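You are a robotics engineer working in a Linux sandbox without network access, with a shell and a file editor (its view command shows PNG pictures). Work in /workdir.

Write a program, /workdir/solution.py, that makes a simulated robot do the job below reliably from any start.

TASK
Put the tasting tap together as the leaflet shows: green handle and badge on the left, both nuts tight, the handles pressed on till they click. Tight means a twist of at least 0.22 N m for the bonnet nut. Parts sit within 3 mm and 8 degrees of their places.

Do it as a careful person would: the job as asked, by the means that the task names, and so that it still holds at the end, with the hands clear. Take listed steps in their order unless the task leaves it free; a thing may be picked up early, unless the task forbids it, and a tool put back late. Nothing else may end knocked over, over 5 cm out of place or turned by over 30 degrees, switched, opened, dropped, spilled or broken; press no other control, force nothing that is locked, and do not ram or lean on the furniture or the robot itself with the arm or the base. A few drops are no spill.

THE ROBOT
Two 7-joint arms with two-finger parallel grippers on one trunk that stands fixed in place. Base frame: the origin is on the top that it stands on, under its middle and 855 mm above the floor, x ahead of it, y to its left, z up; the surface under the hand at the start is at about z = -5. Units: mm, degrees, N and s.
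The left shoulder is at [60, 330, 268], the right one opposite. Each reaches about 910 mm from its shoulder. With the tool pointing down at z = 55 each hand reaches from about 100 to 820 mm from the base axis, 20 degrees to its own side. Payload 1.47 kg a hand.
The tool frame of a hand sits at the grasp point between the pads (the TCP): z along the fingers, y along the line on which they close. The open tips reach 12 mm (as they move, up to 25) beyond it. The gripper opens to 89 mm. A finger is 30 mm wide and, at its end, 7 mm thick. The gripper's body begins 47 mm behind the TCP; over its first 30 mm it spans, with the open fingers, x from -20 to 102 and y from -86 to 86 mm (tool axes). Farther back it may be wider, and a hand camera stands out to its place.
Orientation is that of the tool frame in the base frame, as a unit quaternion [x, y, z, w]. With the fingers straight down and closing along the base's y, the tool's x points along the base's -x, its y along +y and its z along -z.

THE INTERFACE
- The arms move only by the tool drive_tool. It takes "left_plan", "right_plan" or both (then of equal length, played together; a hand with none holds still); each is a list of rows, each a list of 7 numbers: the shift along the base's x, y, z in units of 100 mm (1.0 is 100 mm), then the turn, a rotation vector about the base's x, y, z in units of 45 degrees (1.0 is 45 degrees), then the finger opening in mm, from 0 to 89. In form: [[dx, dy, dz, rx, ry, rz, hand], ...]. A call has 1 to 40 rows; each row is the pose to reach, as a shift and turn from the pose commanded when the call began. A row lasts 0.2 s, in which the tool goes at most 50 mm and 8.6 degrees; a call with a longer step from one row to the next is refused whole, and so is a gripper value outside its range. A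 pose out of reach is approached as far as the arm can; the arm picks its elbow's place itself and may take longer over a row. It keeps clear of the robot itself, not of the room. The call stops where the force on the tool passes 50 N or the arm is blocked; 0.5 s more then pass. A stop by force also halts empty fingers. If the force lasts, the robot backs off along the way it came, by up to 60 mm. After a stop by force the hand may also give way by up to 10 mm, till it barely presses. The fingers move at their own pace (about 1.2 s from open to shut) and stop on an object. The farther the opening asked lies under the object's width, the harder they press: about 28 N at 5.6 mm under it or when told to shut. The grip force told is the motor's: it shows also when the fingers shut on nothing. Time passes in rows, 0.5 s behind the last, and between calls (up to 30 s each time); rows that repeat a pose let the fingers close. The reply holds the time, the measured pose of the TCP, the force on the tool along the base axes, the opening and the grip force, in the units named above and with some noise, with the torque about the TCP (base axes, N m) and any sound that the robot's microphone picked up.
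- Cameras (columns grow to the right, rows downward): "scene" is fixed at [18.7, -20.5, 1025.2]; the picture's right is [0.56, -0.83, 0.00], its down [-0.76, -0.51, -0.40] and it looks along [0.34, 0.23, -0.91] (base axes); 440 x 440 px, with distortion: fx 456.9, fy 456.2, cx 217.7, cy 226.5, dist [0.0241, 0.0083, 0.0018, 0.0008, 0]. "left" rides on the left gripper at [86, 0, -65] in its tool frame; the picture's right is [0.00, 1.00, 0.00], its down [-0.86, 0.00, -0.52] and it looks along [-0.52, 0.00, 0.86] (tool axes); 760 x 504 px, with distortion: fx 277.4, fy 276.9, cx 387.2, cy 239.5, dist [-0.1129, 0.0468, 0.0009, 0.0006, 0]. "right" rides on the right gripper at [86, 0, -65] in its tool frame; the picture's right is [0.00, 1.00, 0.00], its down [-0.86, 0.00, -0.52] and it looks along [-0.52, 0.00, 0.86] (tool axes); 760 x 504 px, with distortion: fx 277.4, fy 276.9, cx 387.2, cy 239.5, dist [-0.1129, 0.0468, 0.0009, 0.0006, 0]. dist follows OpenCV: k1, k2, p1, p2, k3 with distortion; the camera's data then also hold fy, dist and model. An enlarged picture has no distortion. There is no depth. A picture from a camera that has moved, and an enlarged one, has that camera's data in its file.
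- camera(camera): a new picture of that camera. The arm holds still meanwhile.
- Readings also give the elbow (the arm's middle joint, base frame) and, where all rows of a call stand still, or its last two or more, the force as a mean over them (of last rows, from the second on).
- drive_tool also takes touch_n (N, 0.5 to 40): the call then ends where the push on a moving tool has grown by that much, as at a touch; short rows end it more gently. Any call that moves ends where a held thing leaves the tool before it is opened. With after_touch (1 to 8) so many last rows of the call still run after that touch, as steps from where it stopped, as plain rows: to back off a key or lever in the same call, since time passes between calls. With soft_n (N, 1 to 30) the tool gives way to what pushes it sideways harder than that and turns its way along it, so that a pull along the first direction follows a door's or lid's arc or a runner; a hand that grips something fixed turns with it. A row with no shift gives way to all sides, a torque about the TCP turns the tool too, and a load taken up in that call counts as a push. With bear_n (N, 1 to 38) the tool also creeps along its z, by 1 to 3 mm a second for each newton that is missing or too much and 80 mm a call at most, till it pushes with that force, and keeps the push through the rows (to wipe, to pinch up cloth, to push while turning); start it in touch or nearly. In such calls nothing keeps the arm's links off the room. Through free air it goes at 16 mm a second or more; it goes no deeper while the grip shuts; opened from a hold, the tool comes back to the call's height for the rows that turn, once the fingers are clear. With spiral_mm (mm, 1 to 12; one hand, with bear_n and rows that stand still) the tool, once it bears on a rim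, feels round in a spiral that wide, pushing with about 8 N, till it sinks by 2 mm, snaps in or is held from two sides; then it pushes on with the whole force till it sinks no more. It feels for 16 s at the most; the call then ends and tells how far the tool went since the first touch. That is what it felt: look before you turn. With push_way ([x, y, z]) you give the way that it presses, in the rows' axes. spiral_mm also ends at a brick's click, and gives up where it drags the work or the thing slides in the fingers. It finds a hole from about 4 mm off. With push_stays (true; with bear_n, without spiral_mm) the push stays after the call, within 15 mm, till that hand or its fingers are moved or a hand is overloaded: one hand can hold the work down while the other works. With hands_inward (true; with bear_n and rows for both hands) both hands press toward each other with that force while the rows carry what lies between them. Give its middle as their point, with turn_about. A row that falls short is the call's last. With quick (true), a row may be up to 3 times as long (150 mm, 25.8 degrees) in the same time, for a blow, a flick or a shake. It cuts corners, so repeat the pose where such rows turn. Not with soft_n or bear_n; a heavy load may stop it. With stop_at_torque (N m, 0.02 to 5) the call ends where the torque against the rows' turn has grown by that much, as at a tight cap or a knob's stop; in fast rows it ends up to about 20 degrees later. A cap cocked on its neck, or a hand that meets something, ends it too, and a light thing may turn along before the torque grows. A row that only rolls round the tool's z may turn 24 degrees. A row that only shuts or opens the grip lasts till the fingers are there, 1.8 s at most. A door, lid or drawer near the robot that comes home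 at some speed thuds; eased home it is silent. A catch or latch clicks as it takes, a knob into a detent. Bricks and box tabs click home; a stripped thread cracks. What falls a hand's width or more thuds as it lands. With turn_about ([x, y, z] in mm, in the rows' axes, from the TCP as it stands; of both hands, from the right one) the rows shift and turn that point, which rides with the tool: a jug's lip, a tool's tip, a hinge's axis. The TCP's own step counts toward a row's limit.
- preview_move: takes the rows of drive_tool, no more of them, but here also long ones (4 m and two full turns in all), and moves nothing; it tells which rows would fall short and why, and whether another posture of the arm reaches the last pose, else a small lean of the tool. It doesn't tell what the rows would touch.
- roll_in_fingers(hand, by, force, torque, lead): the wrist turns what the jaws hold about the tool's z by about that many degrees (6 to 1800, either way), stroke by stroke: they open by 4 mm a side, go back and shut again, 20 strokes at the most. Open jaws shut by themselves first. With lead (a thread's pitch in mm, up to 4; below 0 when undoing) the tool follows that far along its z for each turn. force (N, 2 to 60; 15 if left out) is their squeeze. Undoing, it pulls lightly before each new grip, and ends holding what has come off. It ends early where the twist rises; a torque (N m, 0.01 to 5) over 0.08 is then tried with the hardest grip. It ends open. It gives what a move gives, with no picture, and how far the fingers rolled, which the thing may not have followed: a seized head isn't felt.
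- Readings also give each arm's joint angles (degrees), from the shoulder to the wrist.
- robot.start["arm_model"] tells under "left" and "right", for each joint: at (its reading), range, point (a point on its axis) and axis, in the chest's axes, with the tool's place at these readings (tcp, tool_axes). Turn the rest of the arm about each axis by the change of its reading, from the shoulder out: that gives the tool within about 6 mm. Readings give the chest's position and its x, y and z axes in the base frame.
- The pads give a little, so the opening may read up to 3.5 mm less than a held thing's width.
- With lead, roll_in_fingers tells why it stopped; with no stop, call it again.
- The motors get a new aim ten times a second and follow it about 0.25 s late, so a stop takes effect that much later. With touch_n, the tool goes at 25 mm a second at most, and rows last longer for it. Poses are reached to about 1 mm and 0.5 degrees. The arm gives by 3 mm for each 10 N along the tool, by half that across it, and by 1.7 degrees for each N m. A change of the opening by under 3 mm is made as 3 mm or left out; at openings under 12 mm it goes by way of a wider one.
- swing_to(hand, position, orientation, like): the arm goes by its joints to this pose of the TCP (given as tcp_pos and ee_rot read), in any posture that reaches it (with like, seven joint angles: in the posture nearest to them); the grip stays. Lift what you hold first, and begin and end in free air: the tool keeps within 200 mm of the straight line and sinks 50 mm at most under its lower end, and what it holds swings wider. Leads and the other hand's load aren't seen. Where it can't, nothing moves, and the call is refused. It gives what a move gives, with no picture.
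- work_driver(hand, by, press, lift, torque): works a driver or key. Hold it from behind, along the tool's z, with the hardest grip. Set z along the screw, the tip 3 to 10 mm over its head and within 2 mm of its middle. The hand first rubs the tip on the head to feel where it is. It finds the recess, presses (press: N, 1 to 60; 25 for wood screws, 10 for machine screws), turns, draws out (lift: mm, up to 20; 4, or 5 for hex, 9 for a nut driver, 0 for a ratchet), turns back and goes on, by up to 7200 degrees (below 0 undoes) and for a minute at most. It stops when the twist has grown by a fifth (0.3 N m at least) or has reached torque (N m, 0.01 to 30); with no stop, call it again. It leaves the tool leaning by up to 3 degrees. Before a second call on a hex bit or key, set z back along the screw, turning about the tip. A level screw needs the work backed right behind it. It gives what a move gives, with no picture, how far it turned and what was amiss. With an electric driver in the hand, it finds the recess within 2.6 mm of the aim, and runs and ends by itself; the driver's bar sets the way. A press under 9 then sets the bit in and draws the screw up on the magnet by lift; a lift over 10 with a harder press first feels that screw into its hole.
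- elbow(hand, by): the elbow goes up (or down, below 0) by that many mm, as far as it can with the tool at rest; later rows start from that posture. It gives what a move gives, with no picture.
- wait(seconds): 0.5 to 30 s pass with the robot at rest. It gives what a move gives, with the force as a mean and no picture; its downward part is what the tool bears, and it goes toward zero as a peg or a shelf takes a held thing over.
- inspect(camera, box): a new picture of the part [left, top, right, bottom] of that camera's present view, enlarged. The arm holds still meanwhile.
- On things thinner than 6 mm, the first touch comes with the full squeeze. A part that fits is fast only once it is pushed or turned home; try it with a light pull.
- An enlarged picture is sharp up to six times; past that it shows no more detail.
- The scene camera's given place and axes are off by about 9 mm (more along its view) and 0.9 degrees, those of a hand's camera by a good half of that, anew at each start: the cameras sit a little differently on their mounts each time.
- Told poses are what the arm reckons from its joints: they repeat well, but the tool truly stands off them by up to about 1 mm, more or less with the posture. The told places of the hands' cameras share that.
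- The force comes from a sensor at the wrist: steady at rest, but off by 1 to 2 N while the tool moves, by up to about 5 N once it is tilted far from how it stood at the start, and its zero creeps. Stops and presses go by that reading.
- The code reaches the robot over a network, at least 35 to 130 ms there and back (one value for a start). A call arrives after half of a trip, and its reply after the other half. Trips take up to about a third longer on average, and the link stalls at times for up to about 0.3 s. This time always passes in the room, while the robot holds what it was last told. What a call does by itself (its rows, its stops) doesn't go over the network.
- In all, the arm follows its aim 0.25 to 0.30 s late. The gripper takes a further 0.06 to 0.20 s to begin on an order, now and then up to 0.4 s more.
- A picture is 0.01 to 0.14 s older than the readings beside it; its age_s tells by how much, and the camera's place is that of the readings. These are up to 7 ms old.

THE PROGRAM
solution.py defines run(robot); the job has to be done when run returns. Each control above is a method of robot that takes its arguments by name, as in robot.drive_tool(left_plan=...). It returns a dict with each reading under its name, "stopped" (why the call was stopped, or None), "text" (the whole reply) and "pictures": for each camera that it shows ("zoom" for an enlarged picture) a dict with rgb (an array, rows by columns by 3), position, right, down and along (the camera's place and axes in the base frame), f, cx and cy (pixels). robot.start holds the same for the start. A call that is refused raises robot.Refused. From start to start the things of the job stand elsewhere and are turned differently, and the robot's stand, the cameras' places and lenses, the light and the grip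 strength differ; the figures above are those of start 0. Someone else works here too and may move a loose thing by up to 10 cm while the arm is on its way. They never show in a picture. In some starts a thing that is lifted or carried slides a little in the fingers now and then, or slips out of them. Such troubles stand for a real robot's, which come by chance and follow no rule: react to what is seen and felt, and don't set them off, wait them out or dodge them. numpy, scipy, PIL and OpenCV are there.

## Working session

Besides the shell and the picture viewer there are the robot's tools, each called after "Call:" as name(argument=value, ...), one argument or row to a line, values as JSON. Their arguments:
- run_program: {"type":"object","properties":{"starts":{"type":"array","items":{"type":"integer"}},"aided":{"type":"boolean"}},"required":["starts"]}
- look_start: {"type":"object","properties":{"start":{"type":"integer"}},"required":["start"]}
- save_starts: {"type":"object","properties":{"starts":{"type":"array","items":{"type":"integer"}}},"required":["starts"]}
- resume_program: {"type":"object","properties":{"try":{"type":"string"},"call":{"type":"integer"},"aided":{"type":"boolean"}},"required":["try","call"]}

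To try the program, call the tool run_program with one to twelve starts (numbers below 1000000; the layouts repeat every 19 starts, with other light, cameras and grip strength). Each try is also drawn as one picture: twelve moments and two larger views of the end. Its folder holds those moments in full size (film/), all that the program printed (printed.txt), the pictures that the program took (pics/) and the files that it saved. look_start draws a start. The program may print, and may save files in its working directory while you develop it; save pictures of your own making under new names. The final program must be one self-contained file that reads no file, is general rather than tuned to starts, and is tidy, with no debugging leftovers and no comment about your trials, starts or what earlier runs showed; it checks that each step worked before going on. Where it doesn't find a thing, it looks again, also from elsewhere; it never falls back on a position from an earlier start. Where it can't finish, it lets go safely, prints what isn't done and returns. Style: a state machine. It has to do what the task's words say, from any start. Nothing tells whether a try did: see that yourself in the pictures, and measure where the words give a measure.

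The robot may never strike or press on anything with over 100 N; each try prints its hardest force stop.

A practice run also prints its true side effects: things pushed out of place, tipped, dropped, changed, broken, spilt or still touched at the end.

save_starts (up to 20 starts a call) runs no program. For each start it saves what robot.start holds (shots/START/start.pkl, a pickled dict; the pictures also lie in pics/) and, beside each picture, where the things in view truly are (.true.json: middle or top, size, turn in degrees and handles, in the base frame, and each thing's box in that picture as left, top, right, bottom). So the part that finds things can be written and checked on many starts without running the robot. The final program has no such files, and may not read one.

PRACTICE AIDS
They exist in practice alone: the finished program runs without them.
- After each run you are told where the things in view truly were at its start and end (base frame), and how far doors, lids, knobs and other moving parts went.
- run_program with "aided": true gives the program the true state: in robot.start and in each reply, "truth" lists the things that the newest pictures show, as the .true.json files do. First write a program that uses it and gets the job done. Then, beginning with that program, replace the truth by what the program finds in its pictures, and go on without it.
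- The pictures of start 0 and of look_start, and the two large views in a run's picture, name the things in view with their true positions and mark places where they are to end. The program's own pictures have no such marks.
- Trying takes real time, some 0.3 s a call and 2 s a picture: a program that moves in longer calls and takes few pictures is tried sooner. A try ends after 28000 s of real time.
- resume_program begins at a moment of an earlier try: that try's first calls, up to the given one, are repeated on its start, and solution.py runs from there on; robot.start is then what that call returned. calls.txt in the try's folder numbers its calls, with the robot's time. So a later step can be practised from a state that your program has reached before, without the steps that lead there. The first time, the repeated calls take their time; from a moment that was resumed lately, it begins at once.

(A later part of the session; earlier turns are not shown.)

```bash
cd /workdir && cat src/p5_find.py src/p6_job.py
```

```text
# ---------------------------------------------------------------- finding things

# How far a part may be shifted and turned from where it is thought to be
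IN_HOLDER, RESTING, ANYHOW = (2, 2, 0.3, 0.1, 0.1, 1.5), (4, 4, 0.6, 0.6, 0.6, 8), (5, 5, 6, 12, 12, 12)


def within(points, corners, margin=0.0):
    low, high = corners
    return ((points[..., :2] > np.subtract(low, margin)) & (points[..., :2] < np.add(high, margin))).all(-1)


def find_board(views):
    """The tower's rough pose from where the blue board shows, and how well that fits, from 0 to 1."""
    pitch, blue = 4.0, []
    for view in views:
        colours, seen, points = view.from_above(EYE, (-60, -760), (860, 860), 4, pitch)
        blue.append(tint(colours, "blue") * seen)
    blue = np.mean(blue, 0).astype(np.float32)
    spots = np.stack(np.meshgrid(np.arange(-300, 301, pitch), np.arange(-420, 421, pitch)), -1)
    fits = []
    for yaw in np.arange(-40, 40.1, 1.0):
        local = spots @ turn(z=yaw)[:2, :2]
        board = within(local, BOARD) & (local[..., 0] < RAIL) & ~within(local, BASE)
        pattern = np.where(board, 1.0, -1.5 * within(local, BOARD, 40)) / board.sum()
        _, score, _, (i, j) = cv2.minMaxLoc(cv2.matchTemplate(blue, pattern.astype(np.float32), cv2.TM_CCORR))
        fits.append((shift(*points[j + spots.shape[0] // 2, i + spots.shape[1] // 2]) @ turn(z=yaw), score))
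    return max(fits, key=lambda fit: fit[1])


class Calibration:
    """Finds the tower and how a camera sits on its hand, from looks at both collars from several sides."""
    BETWEEN = shift(-30, 0, COLLAR_Z)
    TOPS = np.array([(0, -57.5, 16), (0, 57.5, 16)])
    SIGMA = np.array([3, 3, 7, 0.4, 0.4, 0.4, 15, 15, 8, 0.02, 0.02, 3])

    def __init__(self, arm):
        self.arm, self.rough, self.looks, self.error = arm, arm.tower, [], np.inf

    def poses(self, x):
        mount, tower = twist((x * self.SIGMA).reshape(2, 6))
        return mount, self.rough @ tower

    def misfit(self, x):
        mount, tower = self.poses(x)
        misses = np.array([np.cross(apply(inv(camera @ mount) @ tower @ self.BETWEEN, self.TOPS), rays) for camera, rays in self.looks])
        return np.r_[misses.mean(1), 2 * (misses[:, 0] - misses[:, 1])].ravel()

    def look(self):
        arm = self.arm
        guess = arm.tower @ self.BETWEEN
        view = arm.zoom(apply(guess, COLLARS.extent), 15 if self.looks else 35)
        fit = Fitter(view, COLLARS, guess, (9, 9, 6, 0.7, 0.5, 2)).fit(3)
        if fit.good:
            self.looks.append((view.told, unit(apply(inv(view.pose) @ fit.pose, self.TOPS))))
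            x = least_squares(lambda x: np.r_[self.misfit(x) / 0.4, x], np.zeros(12)).x
            arm.mount, arm.tower = self.poses(x)
            self.error = np.abs(self.misfit(x)).max()


def ground(points):
    """Height of the bench, the board, the tower's base or the tray under points of the tower's frame."""
    return np.max([np.where(within(points, (low[:2], high[:2])), high[2], -FAR) for low, high in BAY[:4]], 0)


class Closeup:
    """An enlarged picture of where a part is thought to be, and what can be made out in it."""

    def __init__(self, arm, guesses):
        self.shape, self.guesses, self.to_tower = guesses[0].shape, guesses, inv(arm.tower)
        self.view = arm.zoom(np.concatenate([apply(part.pose, self.shape.extent) for part in guesses]), 8 + self.shape.size / 5)

    def hover(self, pose):
        """How far the part would be above anything that could bear it; below 0, how deep it would be sunk in."""
        gaps = [box_gap(apply(self.to_tower @ pose, self.shape.extent), low, high).min() for low, high in BAY[:5]]
        return min(*gaps[:3], max(min(gaps), 0))

    def grounded(self, pose):
        """The pose moved along the line of sight till the part rests on something."""
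        sight = self.view.eye - along(pose, self.shape.middle)
        return shift(*-self.hover(pose) * sight / sight[2]) @ pose

    def judge(self, pose, sigma):
        """Fits the part near a pose. Gives its merit, the part with a score that allows for how likely it is to lie so, and the fit."""
        fit = Fitter(self.view, self.shape, pose, sigma).fit()
        doubt = np.interp(self.hover(fit.pose), [-20, -1, 2, 30], [0.4, 0, 0, 0.12]) * (sigma != IN_HOLDER) + 0.04 * (sigma == ANYHOW)
        doubt += 0.5 * (self.shape.middle > TALL and angle(fit.pose[:3, 2], UP) > 135)
        doubt += 0.5 * ramp(self.view.shows(apply(fit.pose, self.shape.extent)).mean(), 0.6, 0.2)
        return fit.score - doubt + 0.25 * (fit.cover + fit.colour), Part(self.shape, fit.pose, sigma, fit.score - doubt), fit

    def part(self):
        """The part at or near one of the guesses, or None."""
        verdicts = []
        for guess in self.guesses:
            verdicts.append(self.judge(guess.pose, guess.sigma))
            if guess.sigma == IN_HOLDER and verdicts[-1][1].score > 0.6:
                return verdicts[-1][1]
        merit, part, fit = max(verdicts, key=itemgetter(0))
        while fit.score > 0.3 and part.sigma != IN_HOLDER:
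            poses = [part.pose, self.grounded(part.pose)] + [part.pose @ echo for echo in self.shape.echoes]
            best = max((self.judge(*case) for case in product(poses, {part.sigma, ANYHOW})), key=itemgetter(0))
            if best[0] < merit + 0.01:
                break
            merit, part, fit = best
        if self.hover(part.pose) < 0:
            part.pose = self.grounded(part.pose)
        return part if fit.good and part.score > 0.45 else None


class Search:
    """Looks for loose parts: colours in one view suggest where they are, enlarged pictures confirm it."""

    def __init__(self, arm, view, before, known):
        self.arm, self.view = arm, view
        spots = np.stack(np.meshgrid(np.arange(-300.0, 260, 4), arm.sign * np.arange(-110.0, 480, 4), 0.0), -1).reshape(-1, 3)
        spots[:, 2] = ground(spots)
        self.spots = spots[view.shows(apply(arm.tower, spots)) & ((spots[:, 0] < RAIL) | (spots[:, 1] < BOARD[0][1]))]
        self.telling = np.maximum(self.board(), self.changes(before))
        self.open = np.ones(view.rgb.shape[:2], np.float32)
        self.explain(known)

    def board(self):
        """Where the blue board lies in the picture."""
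        blue = within(self.spots, BOARD, -6) & ~within(self.spots, BASE, 6)
        board = np.zeros(self.view.rgb.shape[:2], np.float32)
        u, v = self.view.project(apply(self.arm.tower, self.spots[blue])).astype(int).T
        board[v, u] = 1
        return cv2.morphologyEx(board, cv2.MORPH_CLOSE, np.ones((7, 7)))

    def changes(self, before):
        """Where the picture differs from an earlier one from the same place."""
        marks = apply(self.arm.tower, self.spots[::37])
        warp = cv2.findHomography(before.project(marks), self.view.project(marks))[0]
        now, then = (np.log(cv2.GaussianBlur(rgb, (0, 0), 0.9) + 15) for rgb in (
            self.view.rgb, cv2.warpPerspective(before.rgb, warp, self.view.size.tolist(), borderMode=cv2.BORDER_REPLICATE)))
        then += np.median(now - then, (0, 1))
        excess = np.maximum(now - cv2.dilate(then, None), cv2.erode(then, None) - now).mean(2)
        return cv2.morphologyEx(ramp(excess, 0.03, 0.08), cv2.MORPH_CLOSE, np.ones((9, 9)))

    def explain(self, balls):
        """Leaves out what these balls cover."""
        radii = self.view.picture["f"] * balls[:, 3] / np.linalg.norm(balls[:, :3] - self.view.eye, axis=1)
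        for uv, radius in zip(self.view.project(balls[:, :3]), radii):
            cv2.circle(self.open, np.clip(uv, -9999, 9999).astype(int).tolist(), int(radius + 1), 0, -1)

    def share(self, mask, shape, poses):
        """How much of the shape's core the mask covers, at each pose."""
        return self.view.sample(mask, self.view.project(apply(poses.reshape(-1, 4, 4), shape.core))).mean(1)

    def mask(self, shape):
        """Where the shape's colour shows. Shades of grey tell something only against the board or where they are new."""
        mask = tint(self.view.rgb, shape.colour) * self.open
        if shape.colour in GREYS:
            mask *= self.telling
        if shape.colour == "steel":
            mask *= 1 - 0.7 * tint(self.view.rgb, "black")
        too_wide = ramp(cv2.GaussianBlur(mask, (0, 0), shape.size / 4), 0.3, 1.0)
        return cv2.GaussianBlur(mask, (0, 0), 0.8) * (1 - too_wide)

    def guesses(self, shape):
        """Parts that the colours suggest: in the holders first, then resting anywhere in any way they can."""
        view, tower, mask = self.view, self.arm.tower, self.mask(shape)
        held = [Part(shape, tower @ shift(*spot), IN_HOLDER) for spot in HOLDERS.get(shape, ()) if spot[1] * self.arm.sign > 0]
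        voted = [(1 + self.share(mask, shape, part.pose)[0], part) for part in held if view.shows([part.middle])[0]]
        near = cv2.dilate(mask, np.ones((9, 9)))
        for (tilt, headings), sigma in [*product(shape.rests, [RESTING]), *product(shape.perches, [ANYHOW])]:
            turns = np.array([shape.resting(tilt, a) for a in headings])
            uv = np.clip(view.project(apply(tower, self.spots + along(turns[0], shape.middle))), 0, view.size - 1).astype(int)
            spots = self.spots[near[uv[:, 1], uv[:, 0]] > 0.35]
            spots = spots[::1 + len(spots) * len(headings) // 30000]
            poses = (tower @ twist(np.c_[spots, 0 * spots])[:, None] @ turns).reshape(-1, 4, 4) if len(spots) else tower[None]
            votes = self.share(mask, shape, poses)
            for _ in range(8):
                best = poses[votes.argmax()]
                if votes.max() > 0.3:
                    voted.append((votes.max(), Part(shape, best, sigma)))
                same = np.linalg.norm(along(poses, shape.middle) - along(best, shape.middle), axis=1) < 30
                alike = (angle(poses[:, :3, 2], best[:3, 2]) < 50) | (votes < 0.75 * votes.max())
                votes[same & alike] = 0
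        return [part for _, part in sorted(voted, key=lambda vote: -vote[0])]

    def parts(self, shape, count):
        """Up to count parts of this shape, the clearest first."""
        view, guesses, found = self.view, self.guesses(shape), []
        while sum(part.score > CLEAR for part in found) < count:
            guesses = [part for part in guesses if self.share(self.open, shape, part.pose) > 0.4]
            if not guesses:
                break
            ray = unit(guesses[0].middle - view.eye)
            rivals = [part for part in guesses if np.linalg.norm(np.cross(part.middle - view.eye, ray)) < 30]
            guesses = [part for part in guesses if part not in rivals]
            if part := Closeup(self.arm, rivals).part():
                found.append(part)
                if part.score > CLEAR:
                    self.explain(part.balls)
        return clearest(found, count)


def clearest(parts, count):
    """That many of the parts at the most, none of them twice, the clearest first."""
    parts = sorted(parts, key=lambda part: -part.score)
    return [part for i, part in enumerate(parts) if all(np.linalg.norm(part.middle - other.middle) > 12 for other in parts[:i])][:count]


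# ---------------------------------------------------------------- the job

LOOKOUTS = [(20, 265, 90), (30, 200, 10), (-40, 110, 165)]      # x, y and the camera's heading; mirrored for the right arm


class State(Enum):
    SURVEY = auto()
    CALIBRATE = auto()
    FIND = auto()
    APPROACH = auto()
    GRASP = auto()
    CARRY = auto()
    INSERT = auto()
    CHECK = auto()
    TIGHTEN = auto()
    PRESS = auto()
    SET_DOWN = auto()
    RECOVER = auto()
    FINISH = auto()
    DONE = auto()


class Job:
    """The state machine. Each state is a method that returns the next state; any trouble leads to RECOVER."""
    PATIENCE = 12       # troubles in one step after which the job is given up

    def __init__(self, robot):
        self.robot = robot
        self.arms = {side: Arm(robot, side) for side in ("right", "left")}
        self.arm = self.arms["right"]       # the arm at work
        self.todo, self.done, self.loose = leaflet(), [], []
        self.first_views = {}               # what each calibrated arm saw from its lookouts before anything was moved
        self.take = self.grip = None        # how the part in work is taken, and the tool's pose in its frame
        self.holding = False
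        self.begin_step()

    def begin_step(self):
        self.troubles, self.offered, self.fastened = 0, False, False

    def run(self):
        state = State.SURVEY
        while state is not State.DONE:
            try:
                state = getattr(self, state.name.lower())()
            except (Trouble, self.robot.Refused) as trouble:
                print(f"{state.name}: {trouble}")
                self.troubles += 1
                state = State.RECOVER
            if state is not State.DONE and self.troubles > self.PATIENCE + 4 * (state in (State.RECOVER, State.SET_DOWN)):
                state = State.FINISH

    # What the states share

    @property
    def step(self):
        return self.todo[0]

    def other(self, arm):
        return self.arms["left" if arm.side == "right" else "right"]

    def assembly(self, arm, but=None):
        """Balls that cover what sits on top of the tower, but for that on one tap."""
        seated = self.done + (self.todo[:1] if self.offered and not self.holding else [])
        balls = [moved(step.seat, step.shape.balls) for step in seated if step.shape is not GRID and (but is None or step.tap != but)]
        return moved(arm.tower, np.concatenate(balls + [moved(TAPS[side] @ shift(z=COLLAR_Z), COLLAR.balls) for side in TAPS if side != but]))

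    def planner(self, part=None, tap=None, arm=None):
        """A planner that avoids everything but the given part with its holder, and what is on the given tap."""
        arm = arm or self.arm
        holders = moved(arm.tower, HOLDER_BALLS)
        if part is not None and angle(part.pose[:3, 2], UP) < 10:
            holders = holders[np.linalg.norm(holders[:, :2] - part.pose[:2, 3], axis=1) > 6]
        loose = [other.balls for other in self.loose if other is not part]
        return Planner(arm, self.other(arm), np.concatenate([holders, self.assembly(arm, tap), *loose]), self.troubles)

    def go(self, paths, penalty=0.0, tap=None):
        """Takes the hand to the start of the best of some paths in the tower's frame. Gives that path's index, or None."""
        arm, load = self.arm, self.load(self.grip) if self.holding else None
        choices = self.planner(tap=tap).choices(arm.tower @ np.array(paths), [min(arm.width + 14 * self.holding, 89)], penalty)
        for _, index, q in sorted(choices, key=lambda choice: choice[0] + apart(arm.q, choice[2]))[:12]:
            if self.planner().travel(q, load):
                return index
        return None

    def reach(self, paths):
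        """Takes either empty hand to the start of one of some paths to the seat, and gives that path."""
< truncated lines 290-354 >
...e - 0.5:
                break
            aside += 0.2 * (arm.force - idle) * [1, 1, 0]
        if arm.tool[2, 3] - goal[2, 3] > enough and self.troubles and not self.step.handling.squeeze:
            arm.bear(10, spiral_mm=3)
        return arm.tool[2, 3] - goal[2, 3] < enough

    def let_go(self, way_out):
        self.arm.grip(min(self.arm.width + 14, 89))
        self.holding = False
        for pose in way_out:
            self.arm.line(pose, 15)

    def resting_places(self):
        """Where the held part could be put for a new grip: its free holders, and the roomiest spots of the board."""
        arm, shape, balls = self.arm, self.step.shape, self.planner().balls
        places = [Part(shape, arm.tower @ shift(*spot), IN_HOLDER) for spot in HOLDERS.get(shape, ()) if shape.middle > TALL]
        places = [part for part in places if all(ball_gap(part.balls, other.balls) > 0 for other in self.loose)]
        spots = np.array(list(product(range(-120, 101, 20), arm.sign * np.arange(140, 301, 20), [0])))
        for tilt, way in product([tilt for tilt, _ in shape.rests if shape.middle * tilt[2, 2] < TALL], range(0, 360, 30)):
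            poses = twist(np.c_[spots, 0 * spots]) @ shape.resting(tilt, way)
            outline = apply(poses, shape.extent)
            flat = (within(outline, BOARD, -15) & ~within(outline, BASE, 5) & (outline[..., 0] < RAIL - 5)).all(1)
            room = np.where(flat, ball_gap(moved(arm.tower @ poses, shape.balls), balls), 0)
            places += [Part(shape, arm.tower @ poses[i], RESTING) for i in np.argsort(-np.minimum(room, 45) - spots[:, 0] / 50)[:9:4]
                       if room[i] > 6]
        return places

    # The states

    def survey(self):
        """Finds the board, and takes both hands to its ends."""
        views = [View(self.robot.camera(camera="scene")["pictures"]["scene"])] + [arm.camera() for arm in self.arms.values()]
        tower, score = find_board(views)
        if score < 0.15:
            self.arm.line(shift(x=-20) @ self.arm.aim @ turn(z=10))
            raise Trouble("the work board isn't seen")
        for self.arm in self.arms.values():
            self.arm.tower, self.arm.opening = tower, 40.0
            through_frame = max((inv(tower) @ self.arm.tool)[1, 3] - 240, 0)
            self.arm.line(shift(*(-through_frame * tower[:3, 1])) @ self.arm.aim)
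            self.look_out(0)
        tower, _ = find_board(views[1:] + [arm.camera() for arm in self.arms.values()])
        for arm in self.arms.values():
            arm.tower = tower
        self.first_views = {}
        return State.CALIBRATE

    def calibrate(self):
        """Measures the tower and the camera's mount and looks round, with one arm after the other."""
        self.use(next(arm for arm in self.arms.values() if arm not in self.first_views))
        arm, calibration = self.arm, Calibration(self.arm)
        for spin, roll, pitch in ((170, 0, 0), (100, -35, 0), (10, -10, -25), (60, 20, -10), (140, -10, -30), (50, -20, 20), (90, 0, 0)):
            poses = [[shift(-30, 0, 192) @ turn(arm.sign * roll * share, pitch * share) @ turn(z=arm.sign * spin + more)
                      @ turn(x=180) @ shift(z=-95)] for share in (1, 0.7, 0.4, 0) for more in (0, -15, 15)]
            if self.go(poses, np.repeat([0, 2, 4, 6], 3)) is not None:
                calibration.look()
            if len(calibration.looks) >= 5 and calibration.error < 2:
                break
        else:
            raise Trouble(f"the {arm.side} camera doesn't see the taps well")
        views = {}
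        for index in reversed(range(len(LOOKOUTS))):
            self.look_out(index)
            views[index] = arm.camera()
        self.first_views[arm] = views
        return State.FIND if len(self.first_views) == 2 else State.CALIBRATE

    def find(self):
        """Looks for all loose parts, from one lookout after the other till the wanted one is among them."""
        wanted, shapes = self.step.shape, [step.shape for step in self.todo]
        first = self.arms["left" if wanted in LEFT_PARTS else "right"]
        self.loose, seen = [part for part in self.loose if part.shape is not wanted], []
        for index, arm in product(np.roll(range(len(LOOKOUTS)), -(self.troubles // 3)), (first, self.other(first))):
            self.use(arm)
            self.look_out(index)
            search = Search(arm, arm.camera(), self.first_views[arm][index], np.r_[moved(arm.tower, np.r_[TOWER, BOTTLES]), self.assembly(arm)])
            for shape in sorted(dict.fromkeys(shapes), key=lambda shape: PLAINNESS.index(shape.colour)):
                if shape is wanted:
                    seen += search.parts(shape, shapes.count(shape))
                elif (shape in LEFT_PARTS) == (arm.side == "left"):
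                    parts = search.parts(shape, shapes.count(shape))
                    parts += [replace(part, score=min(part.score, CLEAR)) for part in self.loose if part.shape is shape]
                    self.loose = [part for part in self.loose if part.shape is not shape] + clearest(parts, shapes.count(shape))
            if any(part.score > CLEAR for part in seen):
                seen = [part for part in seen if part.score > CLEAR]
                break
        if not seen:
            self.offered = True
            raise Trouble(f"the {self.step.name} isn't found")
        self.loose += clearest(seen, shapes.count(wanted))
        return State.APPROACH

    def approach(self):
        """Takes the open hand over a part, with a grip that suits the seat or else one that gets the part elsewhere."""
        parts, spare = [part for part in self.loose if part.shape is self.step.shape], []
        sign = np.sign(np.mean([(inv(self.arm.tower) @ part.pose)[1, 3] for part in parts]))
        for arm in sorted(self.arms.values(), key=lambda arm: -sign * arm.sign) + [None]:
            takes, others = self.ways_to_take(arm, parts) if arm else (spare, [])
            spare = spare + others
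            for take in takes[:12]:
                if arm is None or self.planner(take.part, arm=arm).route(take.q, take.then, take.hold.width, self.load(take.grip)):
                    self.use(take.arm)
                    self.arm.grip(take.opening)
                    if self.planner().travel(take.q):
                        self.take = take
                        return State.GRASP
        raise Trouble(f"the {self.step.name} is out of reach")

    def grasp(self):
        """Measures the part from close by and once more on the way down, takes it and lifts it."""
        step, arm, take, part = self.step, self.arm, self.take, self.take.part
        for stage in (1, 3):
            seen, planned = Closeup(arm, [part]).part(), part.pose
            if seen is None or seen.score < CLEAR - 0.01 * self.troubles - 0.04:
                raise Trouble(f"the {step.name} is no longer where it was")
            part.pose, part.sigma, way = seen.pose, seen.sigma, way_down(seen.pose @ take.grip)
            if np.linalg.norm(step_between(planned @ take.grip, way[-1])) > 7:
                self.troubles += 1
                return State.APPROACH
            arm.line(way[stage], 4, touch=5)
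            if np.linalg.norm(place(arm.tool) - place(way[stage])) > 3:
                raise Trouble(f"something is in the way of the {step.name}")
        arm.grip(step.handling.squeeze)
        if not 0.6 * take.hold.width < arm.width < take.hold.width + 5:
            self.let_go(way[:1])
            raise Trouble(f"the fingers missed the {step.name}")
        self.holding, self.grip = True, inv(part.pose) @ arm.tool
        self.loose.remove(part)
        if arm.line(way[1], 6) or arm.line(way[0]):
            raise Trouble(f"the {step.name} didn't come along")
        return State.CARRY

    def carry(self):
        """Takes the part to the start of its way in, if the grip allows that."""
        step = self.step
        self.measure_grip()
        self.offered, grips = True, step.handling.alike(self.grip)
        ways = [way_in(step.seat, step.handling, grip) for grip in grips]
        index = self.go(ways, step.handling.reversal(grips, self.grip), step.tap) if self.take.hold.seats else None
        if index is None:
            self.troubles += 1
            return State.SET_DOWN
        self.grip = grips[index]
        return State.INSERT

    def insert(self):
        """Lines the part up with its seat by sight, feels it in and lets go."""
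        step, arm, handling = self.step, self.arm, self.step.handling
        arm.sounds, seat = "", self.measure_seat()
        self.measure_grip()
        way = [seat @ shift(*mark) @ self.grip for mark in handling.way_in]
        if any(arm.line(pose, 4, touch=5) for pose in way):
            raise Trouble(f"the {step.name} met something on its way in")
        if not self.feel_in(seat @ shift(z=handling.proud) @ self.grip, handling.enough):
            raise Trouble(f"the {step.name} doesn't go in")
        self.let_go(way[::-1])
        return State.CHECK

    def check(self):
        """Looks whether the part is on its seat, if need be from other sides too, and whether it is still to be fastened."""
        step, proud = self.step, self.step.handling.proud
        over = shift(step.seat[0, 3], step.seat[1, 3], max(step.seat[2, 3] + 140, 310))
        for spin in (None, 170, 90):
            if spin and self.go([[over @ turn(z=self.arm.sign * spin + more) @ turn(x=180)] for more in (0, -20, 20)]) is None:
                continue
            seat = self.arm.tower @ step.seat
            fit = self.arm.measure(step.shown, seat @ shift(z=0 if self.fastened else proud), (1, 1, 1, 1, 1, 2), (1, 1, 5, 2, 2, 2))
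            x, y, height = apply(inv(seat) @ fit.pose, [step.shown.middle * UP])[0] - step.shown.middle * UP
            if fit.good and np.hypot(x, y) < 3 and -3 < height < proud + 3 and angle(fit.pose[:3, 2], UP) < 8:
                break
        else:
            self.offered = self.fastened = False
            raise Trouble(f"the {step.name} isn't on its seat")
        if proud and not (self.fastened and height < 3):
            self.troubles += self.fastened
            return State.TIGHTEN if step.shape is NUT else State.PRESS
        self.done.append(self.todo.pop(0))
        self.begin_step()
        return State.FIND if self.todo else State.FINISH

    def tighten(self):
        """Screws the nut down till the wrist feels the torque."""
        rest = self.step.seat @ shift(z=self.step.handling.proud)
        above, *_, hold = self.reach([[rest @ turn(z=spin + roll) @ shift(z=z) @ turn(x=180)
                                       for z, roll in ((95, 0), (28, -65), (28, 65), (28, 0))] for spin in ALL_ROUND])
        arm, nut = self.arm, self.arm.tower @ rest
        arm.grip(52)
        fit = arm.measure(NUT, nut, (0.7, 0.7, 0.3, 0, 0, 0), (0.7, 0.7, 4, 0, 0, 0))
        if not fit.good or arm.line(fit.pose @ inv(nut) @ hold, 5, touch=6):
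            raise Trouble(f"the fingers don't get round the {self.step.name}")
        for _ in range(4):
            stopped = arm.read(self.robot.roll_in_fingers(hand=arm.side, by=1260, force=15, torque=NUT_TORQUE, lead=THREAD_PITCH))
            if stopped or arm.tool[2, 3] < hold[2, 3] - 12:
                break
        arm.aim, arm.opening = arm.tool, arm.width
        arm.lift(above[2, 3] - arm.tool[2, 3])
        if "torque asked for" not in str(stopped):
            raise Trouble(f"the {self.step.name} didn't come tight ({stopped})")
        self.fastened = True
        return State.CHECK

    def press(self):
        """Presses the handle down with the shut fingers, harder and harder till it clicks."""
        top = self.step.seat @ shift(z=85 + fingertip(0))
        _, touch = self.reach([[top @ turn(z=spin) @ shift(z=z) @ turn(x=180) for z in (20, -5)] for spin in ALL_ROUND])
        arm = self.arm
        arm.grip(0)
        arm.line(touch, 2, touch=4)
        for force in (22, 30, 38, 38):
            arm.bear(force)
            arm.drive([(0, 0, -0.5 * min(self.troubles, 4), 0, 0, 0)] * 2)
            if "snap" in arm.sounds or "click" in arm.sounds:
                self.fastened = True
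                break
        arm.lift(40)
        arm.aim = arm.tool
        arm.grip(40)
        if not self.fastened:
            raise Trouble(f"the {self.step.name} didn't click")
        return State.CHECK

    def set_down(self):
        """Puts the part down, if possible where it can be taken with a grip that suits its seat."""
        arm, options = self.arm, []
        for rest in self.resting_places():
            grips = self.step.handling.alike(self.grip)
            slopes = angle((rest.pose @ grips)[:, :3, 2], -UP)
            grips = grips[slopes < slopes.min() + 3][:None if rest.sigma == IN_HOLDER else 1]
            releases = [(0, 0), (4, 0), (10, 0)] + [(0, tip) for tip in (35, 55, 75) if rest.shape is GRID and tip < slopes.min() - 20]
            paths = np.array([way_down(shift(z=drop) @ tipped(rest, grip, tip)) for drop, tip in releases for grip in grips])
            choices = self.planner(rest).choices(paths, [arm.width, min(arm.width + 14, 89)], np.repeat(np.dot(releases, [0.5, 0.1]), len(grips)))
            options += [(cost + apart(arm.q, q) + angle(rest.pose[:3, 2], UP) / 60, rest, paths[i], q) for cost, i, q in choices[:1]]
        options = sorted(options, key=lambda option: option[0])[:24:2]
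        for _, rest, way, q in sorted(options, key=lambda option: option[0] + self.prospect(option[1])):
            if self.planner().travel(q, self.load(self.grip)):
                if not self.feel_in(way[-1], 4 if rest.sigma == IN_HOLDER else 15):
                    raise Trouble(f"the {self.step.name} can't be put down here")
                self.let_go(way[:1])
                self.offered = False
                return State.FIND
        raise Trouble(f"there is no place to put the {self.step.name} down")

    def recover(self):
        """Backs off, and goes on from what the hand holds."""
        arm, squeeze = self.arm, self.step.handling.squeeze
        arm.aim = arm.tool
        if len(self.first_views) < 2:
            return State.SURVEY
        self.planner(self.take and self.take.part, self.step.tap).back_off()
        self.holding = self.holding and arm.width > max(squeeze + 0.3, 2)
        if self.holding:
            return State.SET_DOWN if self.troubles % 4 == 0 or self.troubles >= self.PATIENCE else State.CARRY
        arm.grip(max(arm.opening, 40))
        return State.CHECK if self.offered else State.FIND

    def finish(self):
        """Takes the hands clear and tells what is left."""
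        try:
            self.look_out(0)
        except (Trouble, self.robot.Refused) as trouble:
            print(f"FINISH: {trouble}")
        print("Not done: " + ", ".join(step.name for step in self.todo) if self.todo else "The tap is assembled.")
        return State.DONE


def run(robot):
    Job(robot).run()
```

```bash
cd /workdir && sed -n 78,150p src/p6_job.py; cat src/p4_plan.py
```

```text
        arm, load = self.arm, self.load(self.grip) if self.holding else None
        choices = self.planner(tap=tap).choices(arm.tower @ np.array(paths), [min(arm.width + 14 * self.holding, 89)], penalty)
        for _, index, q in sorted(choices, key=lambda choice: choice[0] + apart(arm.q, choice[2]))[:12]:
            if self.planner().travel(q, load):
                return index
        return None

    def reach(self, paths):
        """Takes either empty hand to the start of one of some paths to the seat, and gives that path."""
        for arm in (self.arm, self.other(self.arm)):
            self.use(arm)
            index = self.go(paths, tap=self.step.tap)
            if index is not None:
                return arm.tower @ np.array(paths[index])
        raise Trouble(f"no hand finds a way to the {self.step.name}")

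    def look_out(self, index):
        """Takes the arm at work to one of the places from which it sees its half of the board. It parks at the first."""
        arm, (x, y, spin) = self.arm, LOOKOUTS[index]
        poses = [shift(x, arm.sign * y - 15, z) @ turn(z=arm.sign * spin) @ turn(x=180) for z in (400, 340)]
        if np.linalg.norm(step_between(arm.tool, arm.tower @ poses[0])) > 3 and self.go([[pose] for pose in poses], np.array([0, 9])) is None:
            raise Trouble(f"the {arm.side} arm finds no way to its lookout")

    def use(self, arm):
        if arm is not self.arm:
            self.look_out(0)
            self.arm = arm

    def ways_to_take(self, arm, parts):
        """The ways in which an arm can take one of the parts to its seat, and those in which it can only move it."""
        step, direct, others = self.step, [], []
        for room, part in product((20, 9), parts):
            if not direct or direct[0].cost > 7:
                takes = self.planner(part, arm=arm).takes(part, step.handling, room)
                direct += self.planner(part, step.tap, arm).transfers(takes, arm.tower @ step.seat, step.handling)
                others += takes[:12:3]
                direct.sort(key=lambda take: take.cost)
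        return direct, sorted(others, key=lambda take: take.cost)

    def prospect(self, part):
        """The cost of taking a part to its seat with the arm at work."""
        return min((take.cost for take in self.ways_to_take(self.arm, [part])[0]), default=50)

    def load(self, grip):
        """Balls that cover the part, in the frame of the tool that holds it."""
        return moved(inv(grip), self.step.shape.balls)

    def measure_grip(self):
        """Finds how the part sits in the fingers."""
        arm = self.arm
        arm.settle()
        fit = arm.measure(self.step.shape, arm.tool @ inv(self.grip), (3, 0.5, 4, 0.4, 0.8, 0.4), (5, 1, 6, 4, 12, 4),
                          pivot=arm.tool @ shift(z=18))
        if fit.edges < 0.45 or arm.width < 3:
            raise Trouble(f"the {self.step.name} isn't seen in the fingers")
        self.grip = inv(fit.pose) @ arm.tool

    def measure_seat(self):
        """The seat's pose, as the camera sees it from where the hand is."""
        seat = self.arm.tower @ self.step.seat
        if self.step.landmark is not None:
            shape, height = self.step.landmark
            fit = self.arm.measure(shape, seat @ shift(z=height), (0.8, 0.8, 0.15, 0, 0, 0))
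            if fit.edges > 0.5 and np.linalg.norm(place(fit.pose) - along(seat, height)) < 2.5:
                return fit.pose @ shift(z=-height)
        return seat

    def feel_in(self, goal, enough):
        """Lowers the held part gently till the tool is at goal, giving way to what guides it. Tells whether it got there."""
        arm, idle, aside = self.arm, self.arm.force, np.zeros(3)
        for _ in range(4):
            before = arm.tool[2, 3]
            arm.line(shift(*aside) @ shift(z=-1.5) @ goal, 2, touch=5)
# ---------------------------------------------------------------- planning

# The bench's bay round the board, in the tower's frame: bench top, board, tower base, tray, the board's rail,
# side frame, the leaning leaflet in three steps, the back frame, and the strip where the drinks are kept.
FAR = 3000
BAY = np.array([((-FAR, -FAR, -FAR), (FAR, FAR, -9)), ((*BOARD[0], -FAR), (*BOARD[1], 0)), ((*BASE[0], 0), (*BASE[1], 12)),
                ((-98, -89, 0), (-13, 89, 21)), ((140, -340, 0), (FAR, 340, 26)), ((-135, 390, 0), (FAR, FAR, FAR)),
                ((165, -FAR, 0), (FAR, FAR, 90)), ((205, -FAR, 0), (FAR, FAR, 180)), ((255, -FAR, 0), (FAR, FAR, 270)),
                ((315, -FAR, 0), (FAR, FAR, FAR)), ((-10, -FAR, -9), (FAR, -485, 270)), ((-125, -FAR, -9), (FAR, -485, 165))], float)
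TOWER = np.concatenate([rod((58, 0, 20), (58, 0, 150), 27), rod((58, -72, 163), (58, 72, 163), 29),
                        rod((58, -30, 194), (58, 30, 194), 12)] + [moved(tap, np.r_[
                            rod((0, 0, 150), (0, 0, 168), 15), rod((10, 0, 163), (62, 0, 163), 13),
                            rod((-5, 0, 143), (-20, 0, 116), 7)]) for tap in TAPS.values()])
BOTTLES = np.concatenate([rod((x, y, -5), (x, y, 235), 37.5, 0.45) for x, y in ((28, -471), (126, -463))])
MAST = np.r_[rod((35, 0, 20), (35, 0, 90), 65), rod((35, 0, 150), (35, 0, 800), 25)]
RUNG, SIDESTEPS = shift(z=30), np.array([shift(x, y, z) for x, y, z in hoops((30, 0))])


def box_gap(points, low, high):
    out = np.maximum(low - points, points - high)
    return np.linalg.norm(np.maximum(out, 0), axis=-1) + np.minimum(out.max(-1), 0)


def ball_gap(some, others):
    """Least distance between a set of balls (on the last axis but one) and other balls."""
    apart = np.linalg.norm(some[..., :, None, :3] - others[..., None, :, :3], axis=-1)
    return (apart - some[..., :, None, 3] - others[..., None, :, 3]).min((-1, -2))


class Planner:
    """Finds postures and ways for one arm that keep clear of the bay, of the robot and of the given balls.
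    The more troubles there have been, the more it varies its choices."""

    def __init__(self, arm, other, balls, troubles):
        self.arm, self.chain, self.to_tower, self.troubles = arm, arm.chain, inv(arm.tower), troubles
        self.balls = np.concatenate([balls, moved(arm.tower, np.r_[TOWER, BOTTLES]), MAST,
                                     other.chain.links(other.q[None])[0], moved(other.tool, HAND_BALLS)])
        self.column = rod(self.chain.points[0] * [1, 1, 0], self.chain.points[0], 45)

    def bay_gap(self, points):
        points = points @ self.to_tower[:3, :3].T + place(self.to_tower)
        return np.min([box_gap(points, low, high) for low, high in BAY], 0)

    def hand_gaps(self, tools, width):
        """Least distance of the fingers' ends from the bay, and any other least distance of the hand."""
        blocks = fingers(width) + HAND
        dots = np.concatenate([block.dots(16 if block.high[2] > 0 else 40) for block in blocks])
        bay = self.bay_gap(apply(tools, dots))
        near = np.linalg.norm(self.balls[:, :3] - along(tools, -70)[:, None], axis=2).min(0) < 190 + self.balls[:, 3]
        centres, radii = apply(inv(tools), self.balls[near, :3]), self.balls[near, 3]
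        gaps = [(box_gap(centres, block.low, block.high) - radii).min(1, initial=60) for block in blocks]
        return bay[:, dots[:, 2] > 0].min(1), np.min(gaps + [bay[:, dots[:, 2] <= 0].min(1)], 0)

    def arm_gap(self, q):
        links = self.chain.links(q)
        hand = np.concatenate([links[:, -5:], moved(self.chain.forward(q)[0], HAND_BALLS * [1, 1, 1, 0.7])], 1)
        return np.min([(self.bay_gap(links[:, 3:, :3]) - links[:, 3:, 3]).min(1), ball_gap(links[:, 3:], self.balls),
                       ball_gap(hand, self.column), ball_gap(hand, links[:, :4])], 0)

    def rate(self, paths, widths):
        """Rates paths of tool poses. Gives each posture's cost, infinite if it won't do, and its joints at the path's start."""
        cost = np.where(angle(paths[:, -1, :3, 2], -UP) < 100, 0.0, np.inf)
        for k in range(paths.shape[1] - 1, -1, -1):
            for width in widths:
                live = np.flatnonzero(np.isfinite(cost))
                if len(live):
                    tips, rest = self.hand_gaps(paths[live, k], width)
                    cost[live] = np.maximum(cost[live], np.where((tips > 0) & (rest > 1), 8 / (np.abs(rest) + 2), np.inf))
        live = np.flatnonzero(np.isfinite(cost))
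        ends = self.chain.postures(paths[live if len(live) else [0], -1])
        total, joints = np.full((len(paths), ends.shape[1]), np.inf), np.zeros((len(paths),) + ends.shape[1:])
        which, posture = np.nonzero(self.chain.slack(ends[:len(live)]) > 0)
        if len(which):
            q, slack, gap = ends[which, posture], np.inf, np.inf
            for k in range(paths.shape[1] - 1, -1, -1):
                q = self.chain.follow(q, paths[live[which], k])
                slack = np.minimum(slack, self.chain.slack(q))
                if k in (0, paths.shape[1] - 1):
                    gap = np.minimum(gap, self.arm_gap(np.nan_to_num(q)))
            strain = np.abs(q - ends[which, posture]).max(1) / 30 + np.abs(q[:, 2]) / 150 + (q[:, 4] / 120) ** 4
            rating = cost[live[which]] + 30 / (np.abs(gap) + 5) + 5 / (np.abs(slack) + 3) + strain
            total[live[which], posture] = np.where((slack > 0) & (gap > 8), rating, np.inf)
            joints[live[which], posture] = np.nan_to_num(q)
        return total, joints

    def choices(self, paths, widths, penalty=0.0):
        """(cost, index of the path, joints at its start) of all that will do, the best first."""
        cost, joints = self.rate(paths, widths)
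        whim = np.clip(self.troubles - 1, 0, 3) * np.random.default_rng(self.troubles).random(len(cost))
        cost = cost + (penalty + whim)[:, None]
        order = zip(*np.unravel_index(np.argsort(cost, axis=None), cost.shape))
        return [(cost[i, j], i, joints[i, j]) for i, j in order if np.isfinite(cost[i, j])]

    def blindness(self, tools, point):
        """A cost for what stands between the camera and a point."""
        eyes = place(tools @ self.arm.camera_on_tool)[..., None, :]
        share = np.linspace(0.1, 0.8, 7)[:, None]
        cone = eyes + share * (point - eyes)
        near = self.balls[np.linalg.norm(self.balls[:, :3] - point, axis=1).argsort()[:50]]
        return np.clip(-ball_gap(np.concatenate([cone, 20 * share + 0 * cone[..., :1]], -1), near), 0, 20) / 4

    def takes(self, part, handling, room):
        """Ways to take a part with the fingers opened that much wider than it, the best first."""
        found = []
        for width in dict.fromkeys(hold.width for hold in handling.holds):
            options = [(hold, grip) for hold in handling.holds if hold.width == width
                       for grip in handling.alike(hold.grip) if angle((part.pose @ grip)[:3, 2], -UP) < 65]
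            if options:
                opening, paths = min(width + room, 89), np.array([way_down(part.pose @ grip) for _, grip in options])
                penalty = self.blindness(paths[:, :2], part.middle).max(1) + [hold.cost + 20 / room for hold, _ in options]
                found += [Take(cost, self.arm, part, *options[i], q, opening) for cost, i, q in self.choices(paths, [opening, width], penalty)]
        return sorted(found, key=lambda take: take.cost)

    def transfers(self, takes, seat, handling):
        """The best of takes after which the part can be put on seat, each with the posture to do that from."""
        found = []
        for hold in dict.fromkeys(take.hold for take in takes if take.hold.seats):
            mine = [take for take in takes if take.hold is hold][:25]
            if found and mine[0].cost > min(take.cost for take in found):
                break
            grips = handling.alike(hold.grip)
            puts = self.choices(np.array([way_in(seat, handling, grip) for grip in grips]), [hold.width + 14])
            pairs = [replace(take, then=q, cost=take.cost + cost + handling.reversal(grips[i], take.grip)
                             + apart(self.arm.q, take.q) + apart(take.q, q)) for take, (cost, i, q) in product(mine, puts[:25])]
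            found += sorted(pairs, key=lambda take: take.cost)[:12:3]
        return sorted(found, key=lambda take: take.cost)

    def gaps(self, q, width, load):
        """For each posture, how far the fingers' ends, the hand, the arm and the load keep off anything."""
        tools = self.chain.forward(q)[0]
        gaps = [*self.hand_gaps(tools, width), self.arm_gap(q) - 2]
        if load is not None:
            balls = moved(tools, load)
            gaps += [ball_gap(balls, self.balls), (self.bay_gap(balls[..., :3]) - balls[..., 3]).min(1)]
        return np.transpose(gaps)

    def climb(self, q, width, load=None):
        """Postures along a rise from q, as far as that is free. Low down, it steps aside from what is above."""
        ladder, least = [q], np.minimum(self.gaps(q[None], width, load) - 1, 2)

        def step(q, shifts):
            q = self.chain.follow(q, shifts @ self.chain.forward(q)[0])
            return np.nan_to_num(q), np.minimum((self.gaps(np.nan_to_num(q), width, load) - least).min(1), 20 * (self.chain.slack(q) + 2))

        while len(ladder) < 17 and (height := self.chain.forward(ladder[-1][None])[0][0, 2, 3]) < 440:
            q, room = step(ladder[-1][None], RUNG)
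            if room[0] < 0 and height < 200:
                q, room = step(np.tile(ladder[-1], (len(SIDESTEPS), 1)), SIDESTEPS)
                room = np.where(room < 0, room, FAR + step(q, RUNG @ RUNG)[1])
            if room.max() < 0:
                break
            ladder.append(q[room.argmax()])
        return np.array(ladder)

    def free(self, q0, q1, width, load):
        """Whether the straight way in joint space is clear."""
        gaps = self.gaps(np.linspace(q0, q1, 3 + int(np.abs((q1 - q0) * [1, 1, 1, 1, 1, 1, 0.4]).max() / 4)), width, load)
        out = 2 * np.arange(len(gaps))[:, None] - 2
        return (gaps >= np.minimum(18, np.minimum(gaps[0] + out, gaps[-1] + out[::-1]))).all()

    def route(self, q0, q1, width, load=None, level=0):
        """A rise from q0, postures to swing through and a descent to q1, as near a level as is free; or None."""
        up, down = self.climb(q0, width, load), self.climb(q1, width, load)
        off_up, off_down = (np.abs(self.chain.forward(ladder)[0][:, 2, 3] - level) for ladder in (up, down))
        pairs = {(min(i, len(up) - 1), min(j, len(down) - 1)) for i, j in product((0, 1, 3, 5, 7, 9, 11, 13, 16), repeat=2)}
        for i, j in sorted(pairs, key=lambda pair: off_up[pair[0]] + off_down[pair[1]]):
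            if self.free(up[i], down[j], width, load):
                return up[:i + 1], [], down[j::-1]
        stops = np.array([self.arm.tower @ shift(x, self.arm.sign * y, z) @ turn(z=spin) @ turn(x=180)
                          for x, y, z, spin in product((-40, 70), (60, 200), (300, 410), (0, 90, 180, 270))])
        detours = sorted((q for _, _, q in self.choices(stops[:, None], [width])), key=lambda q: apart(q0, q) + apart(q, q1))
        for q in detours[:40]:
            i = next((i for i in range(len(up))[::-3] if self.free(up[i], q, width, load)), None)
            j = next((j for j in range(len(down))[::-3] if i is not None and self.free(q, down[j], width, load)), None)
            if j is not None:
                return up[:i + 1], [q], down[j::-1]
        return None

    def halves(self, q0, q1):
        """Splits a swing till each piece keeps near its chord."""
        start, middle, end = place(self.chain.forward(np.linspace(q0, q1, 3))[0])
        bulge = middle - (start + end) / 2
        if np.linalg.norm(bulge) < 90 and bulge[2] > -25:
            return [q1]
        return self.halves(q0, (q0 + q1) / 2) + self.halves((q0 + q1) / 2, q1)

    def walk(self, ladder):
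        """Moves the hand along the rungs of a rise or descent. Returns why it stopped short, if it did."""
        rungs = place(self.chain.forward(ladder)[0])
        return self.arm.trace(np.c_[rungs[1:] - rungs[0], 0 * rungs[1:]]) if len(ladder) > 1 else None

    def travel(self, q, load=None):
        """Takes the arm to posture q: a load by a low way, unless the robot refuses that. False if there is no way."""
        arm = self.arm
        for level in (240 if load is None else 0, 470):
            way = self.route(arm.q, q, max(arm.width, arm.opening), load, level)
            if way is None:
                break
            up, detour, down = way
            stopped = self.walk(up)
            try:
                for a, b in pairwise([up[-1], *detour, down[0]]):
                    for piece in self.halves(a, b):
                        stopped = stopped or arm.swing(piece)
            except arm.robot.Refused:
                continue
            stopped = stopped or self.walk(down)
            if stopped or np.linalg.norm(place(arm.tool) - place(self.chain.forward(q[None])[0][0])) > 5:
                raise Trouble(f"the {arm.side} arm stopped on its way ({stopped})")
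            return True
        return False

    def back_off(self):
        """Lifts the hand off what it touches, as far as there is room."""
        arm = self.arm
        if arm.tool[2, 3] < 380:
            arm.lift(15, 8)
            self.walk(self.climb(arm.q, arm.width)[:3])


@dataclass(eq=False)
class Take:
    """A way to take a part: the grip, the posture and opening to start from, and the posture to carry it to."""
    cost: float
    arm: Arm
    part: Part
    hold: Hold
    grip: np.ndarray
    q: np.ndarray
    opening: float
    then: np.ndarray = None


def apart(q0, q1):
    """Cost of the swing between two postures."""
    return np.abs(q1 - q0).max() / 200 + np.abs(q1 - q0)[:6].max() / 200


def way_down(tool, height=70.0):
    """Tool poses from above to a grasp, as steeply as the plane of the fingers allows."""
    y = tool[:3, 1]
    poses = np.tile(tool, (4, 1, 1))
    poses[:, :3, 3] += np.outer([height, height / 2, height / 5, 0], unit(UP - y[2] * y))
    return poses


def tipped(part, grip, by):
    """The pose of a tool that holds a part, when that is tipped up on its far edge by some degrees."""
    tool, points = part.pose @ grip, apply(part.pose, part.shape.extent)
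    ahead = unit(tool[:3, 2] * [1, 1, 0])
    edge = shift(*points[np.argmax(points @ (ahead - UP))])
    return edge @ turn(*by * np.cross(UP, ahead)) @ inv(edge) @ tool


def way_in(seat, handling, grip):
    """Tool poses that take a part, held with grip, to where it rests on its seat."""
    marks = np.array(handling.way_in + [(0, 0, handling.proud)], float)
    marks = np.concatenate([spread(a, b, 30)[:-1] for a, b in pairwise(marks)] + [marks[-1:]])
    return seat @ twist(np.c_[marks, 0 * marks]) @ grip
```

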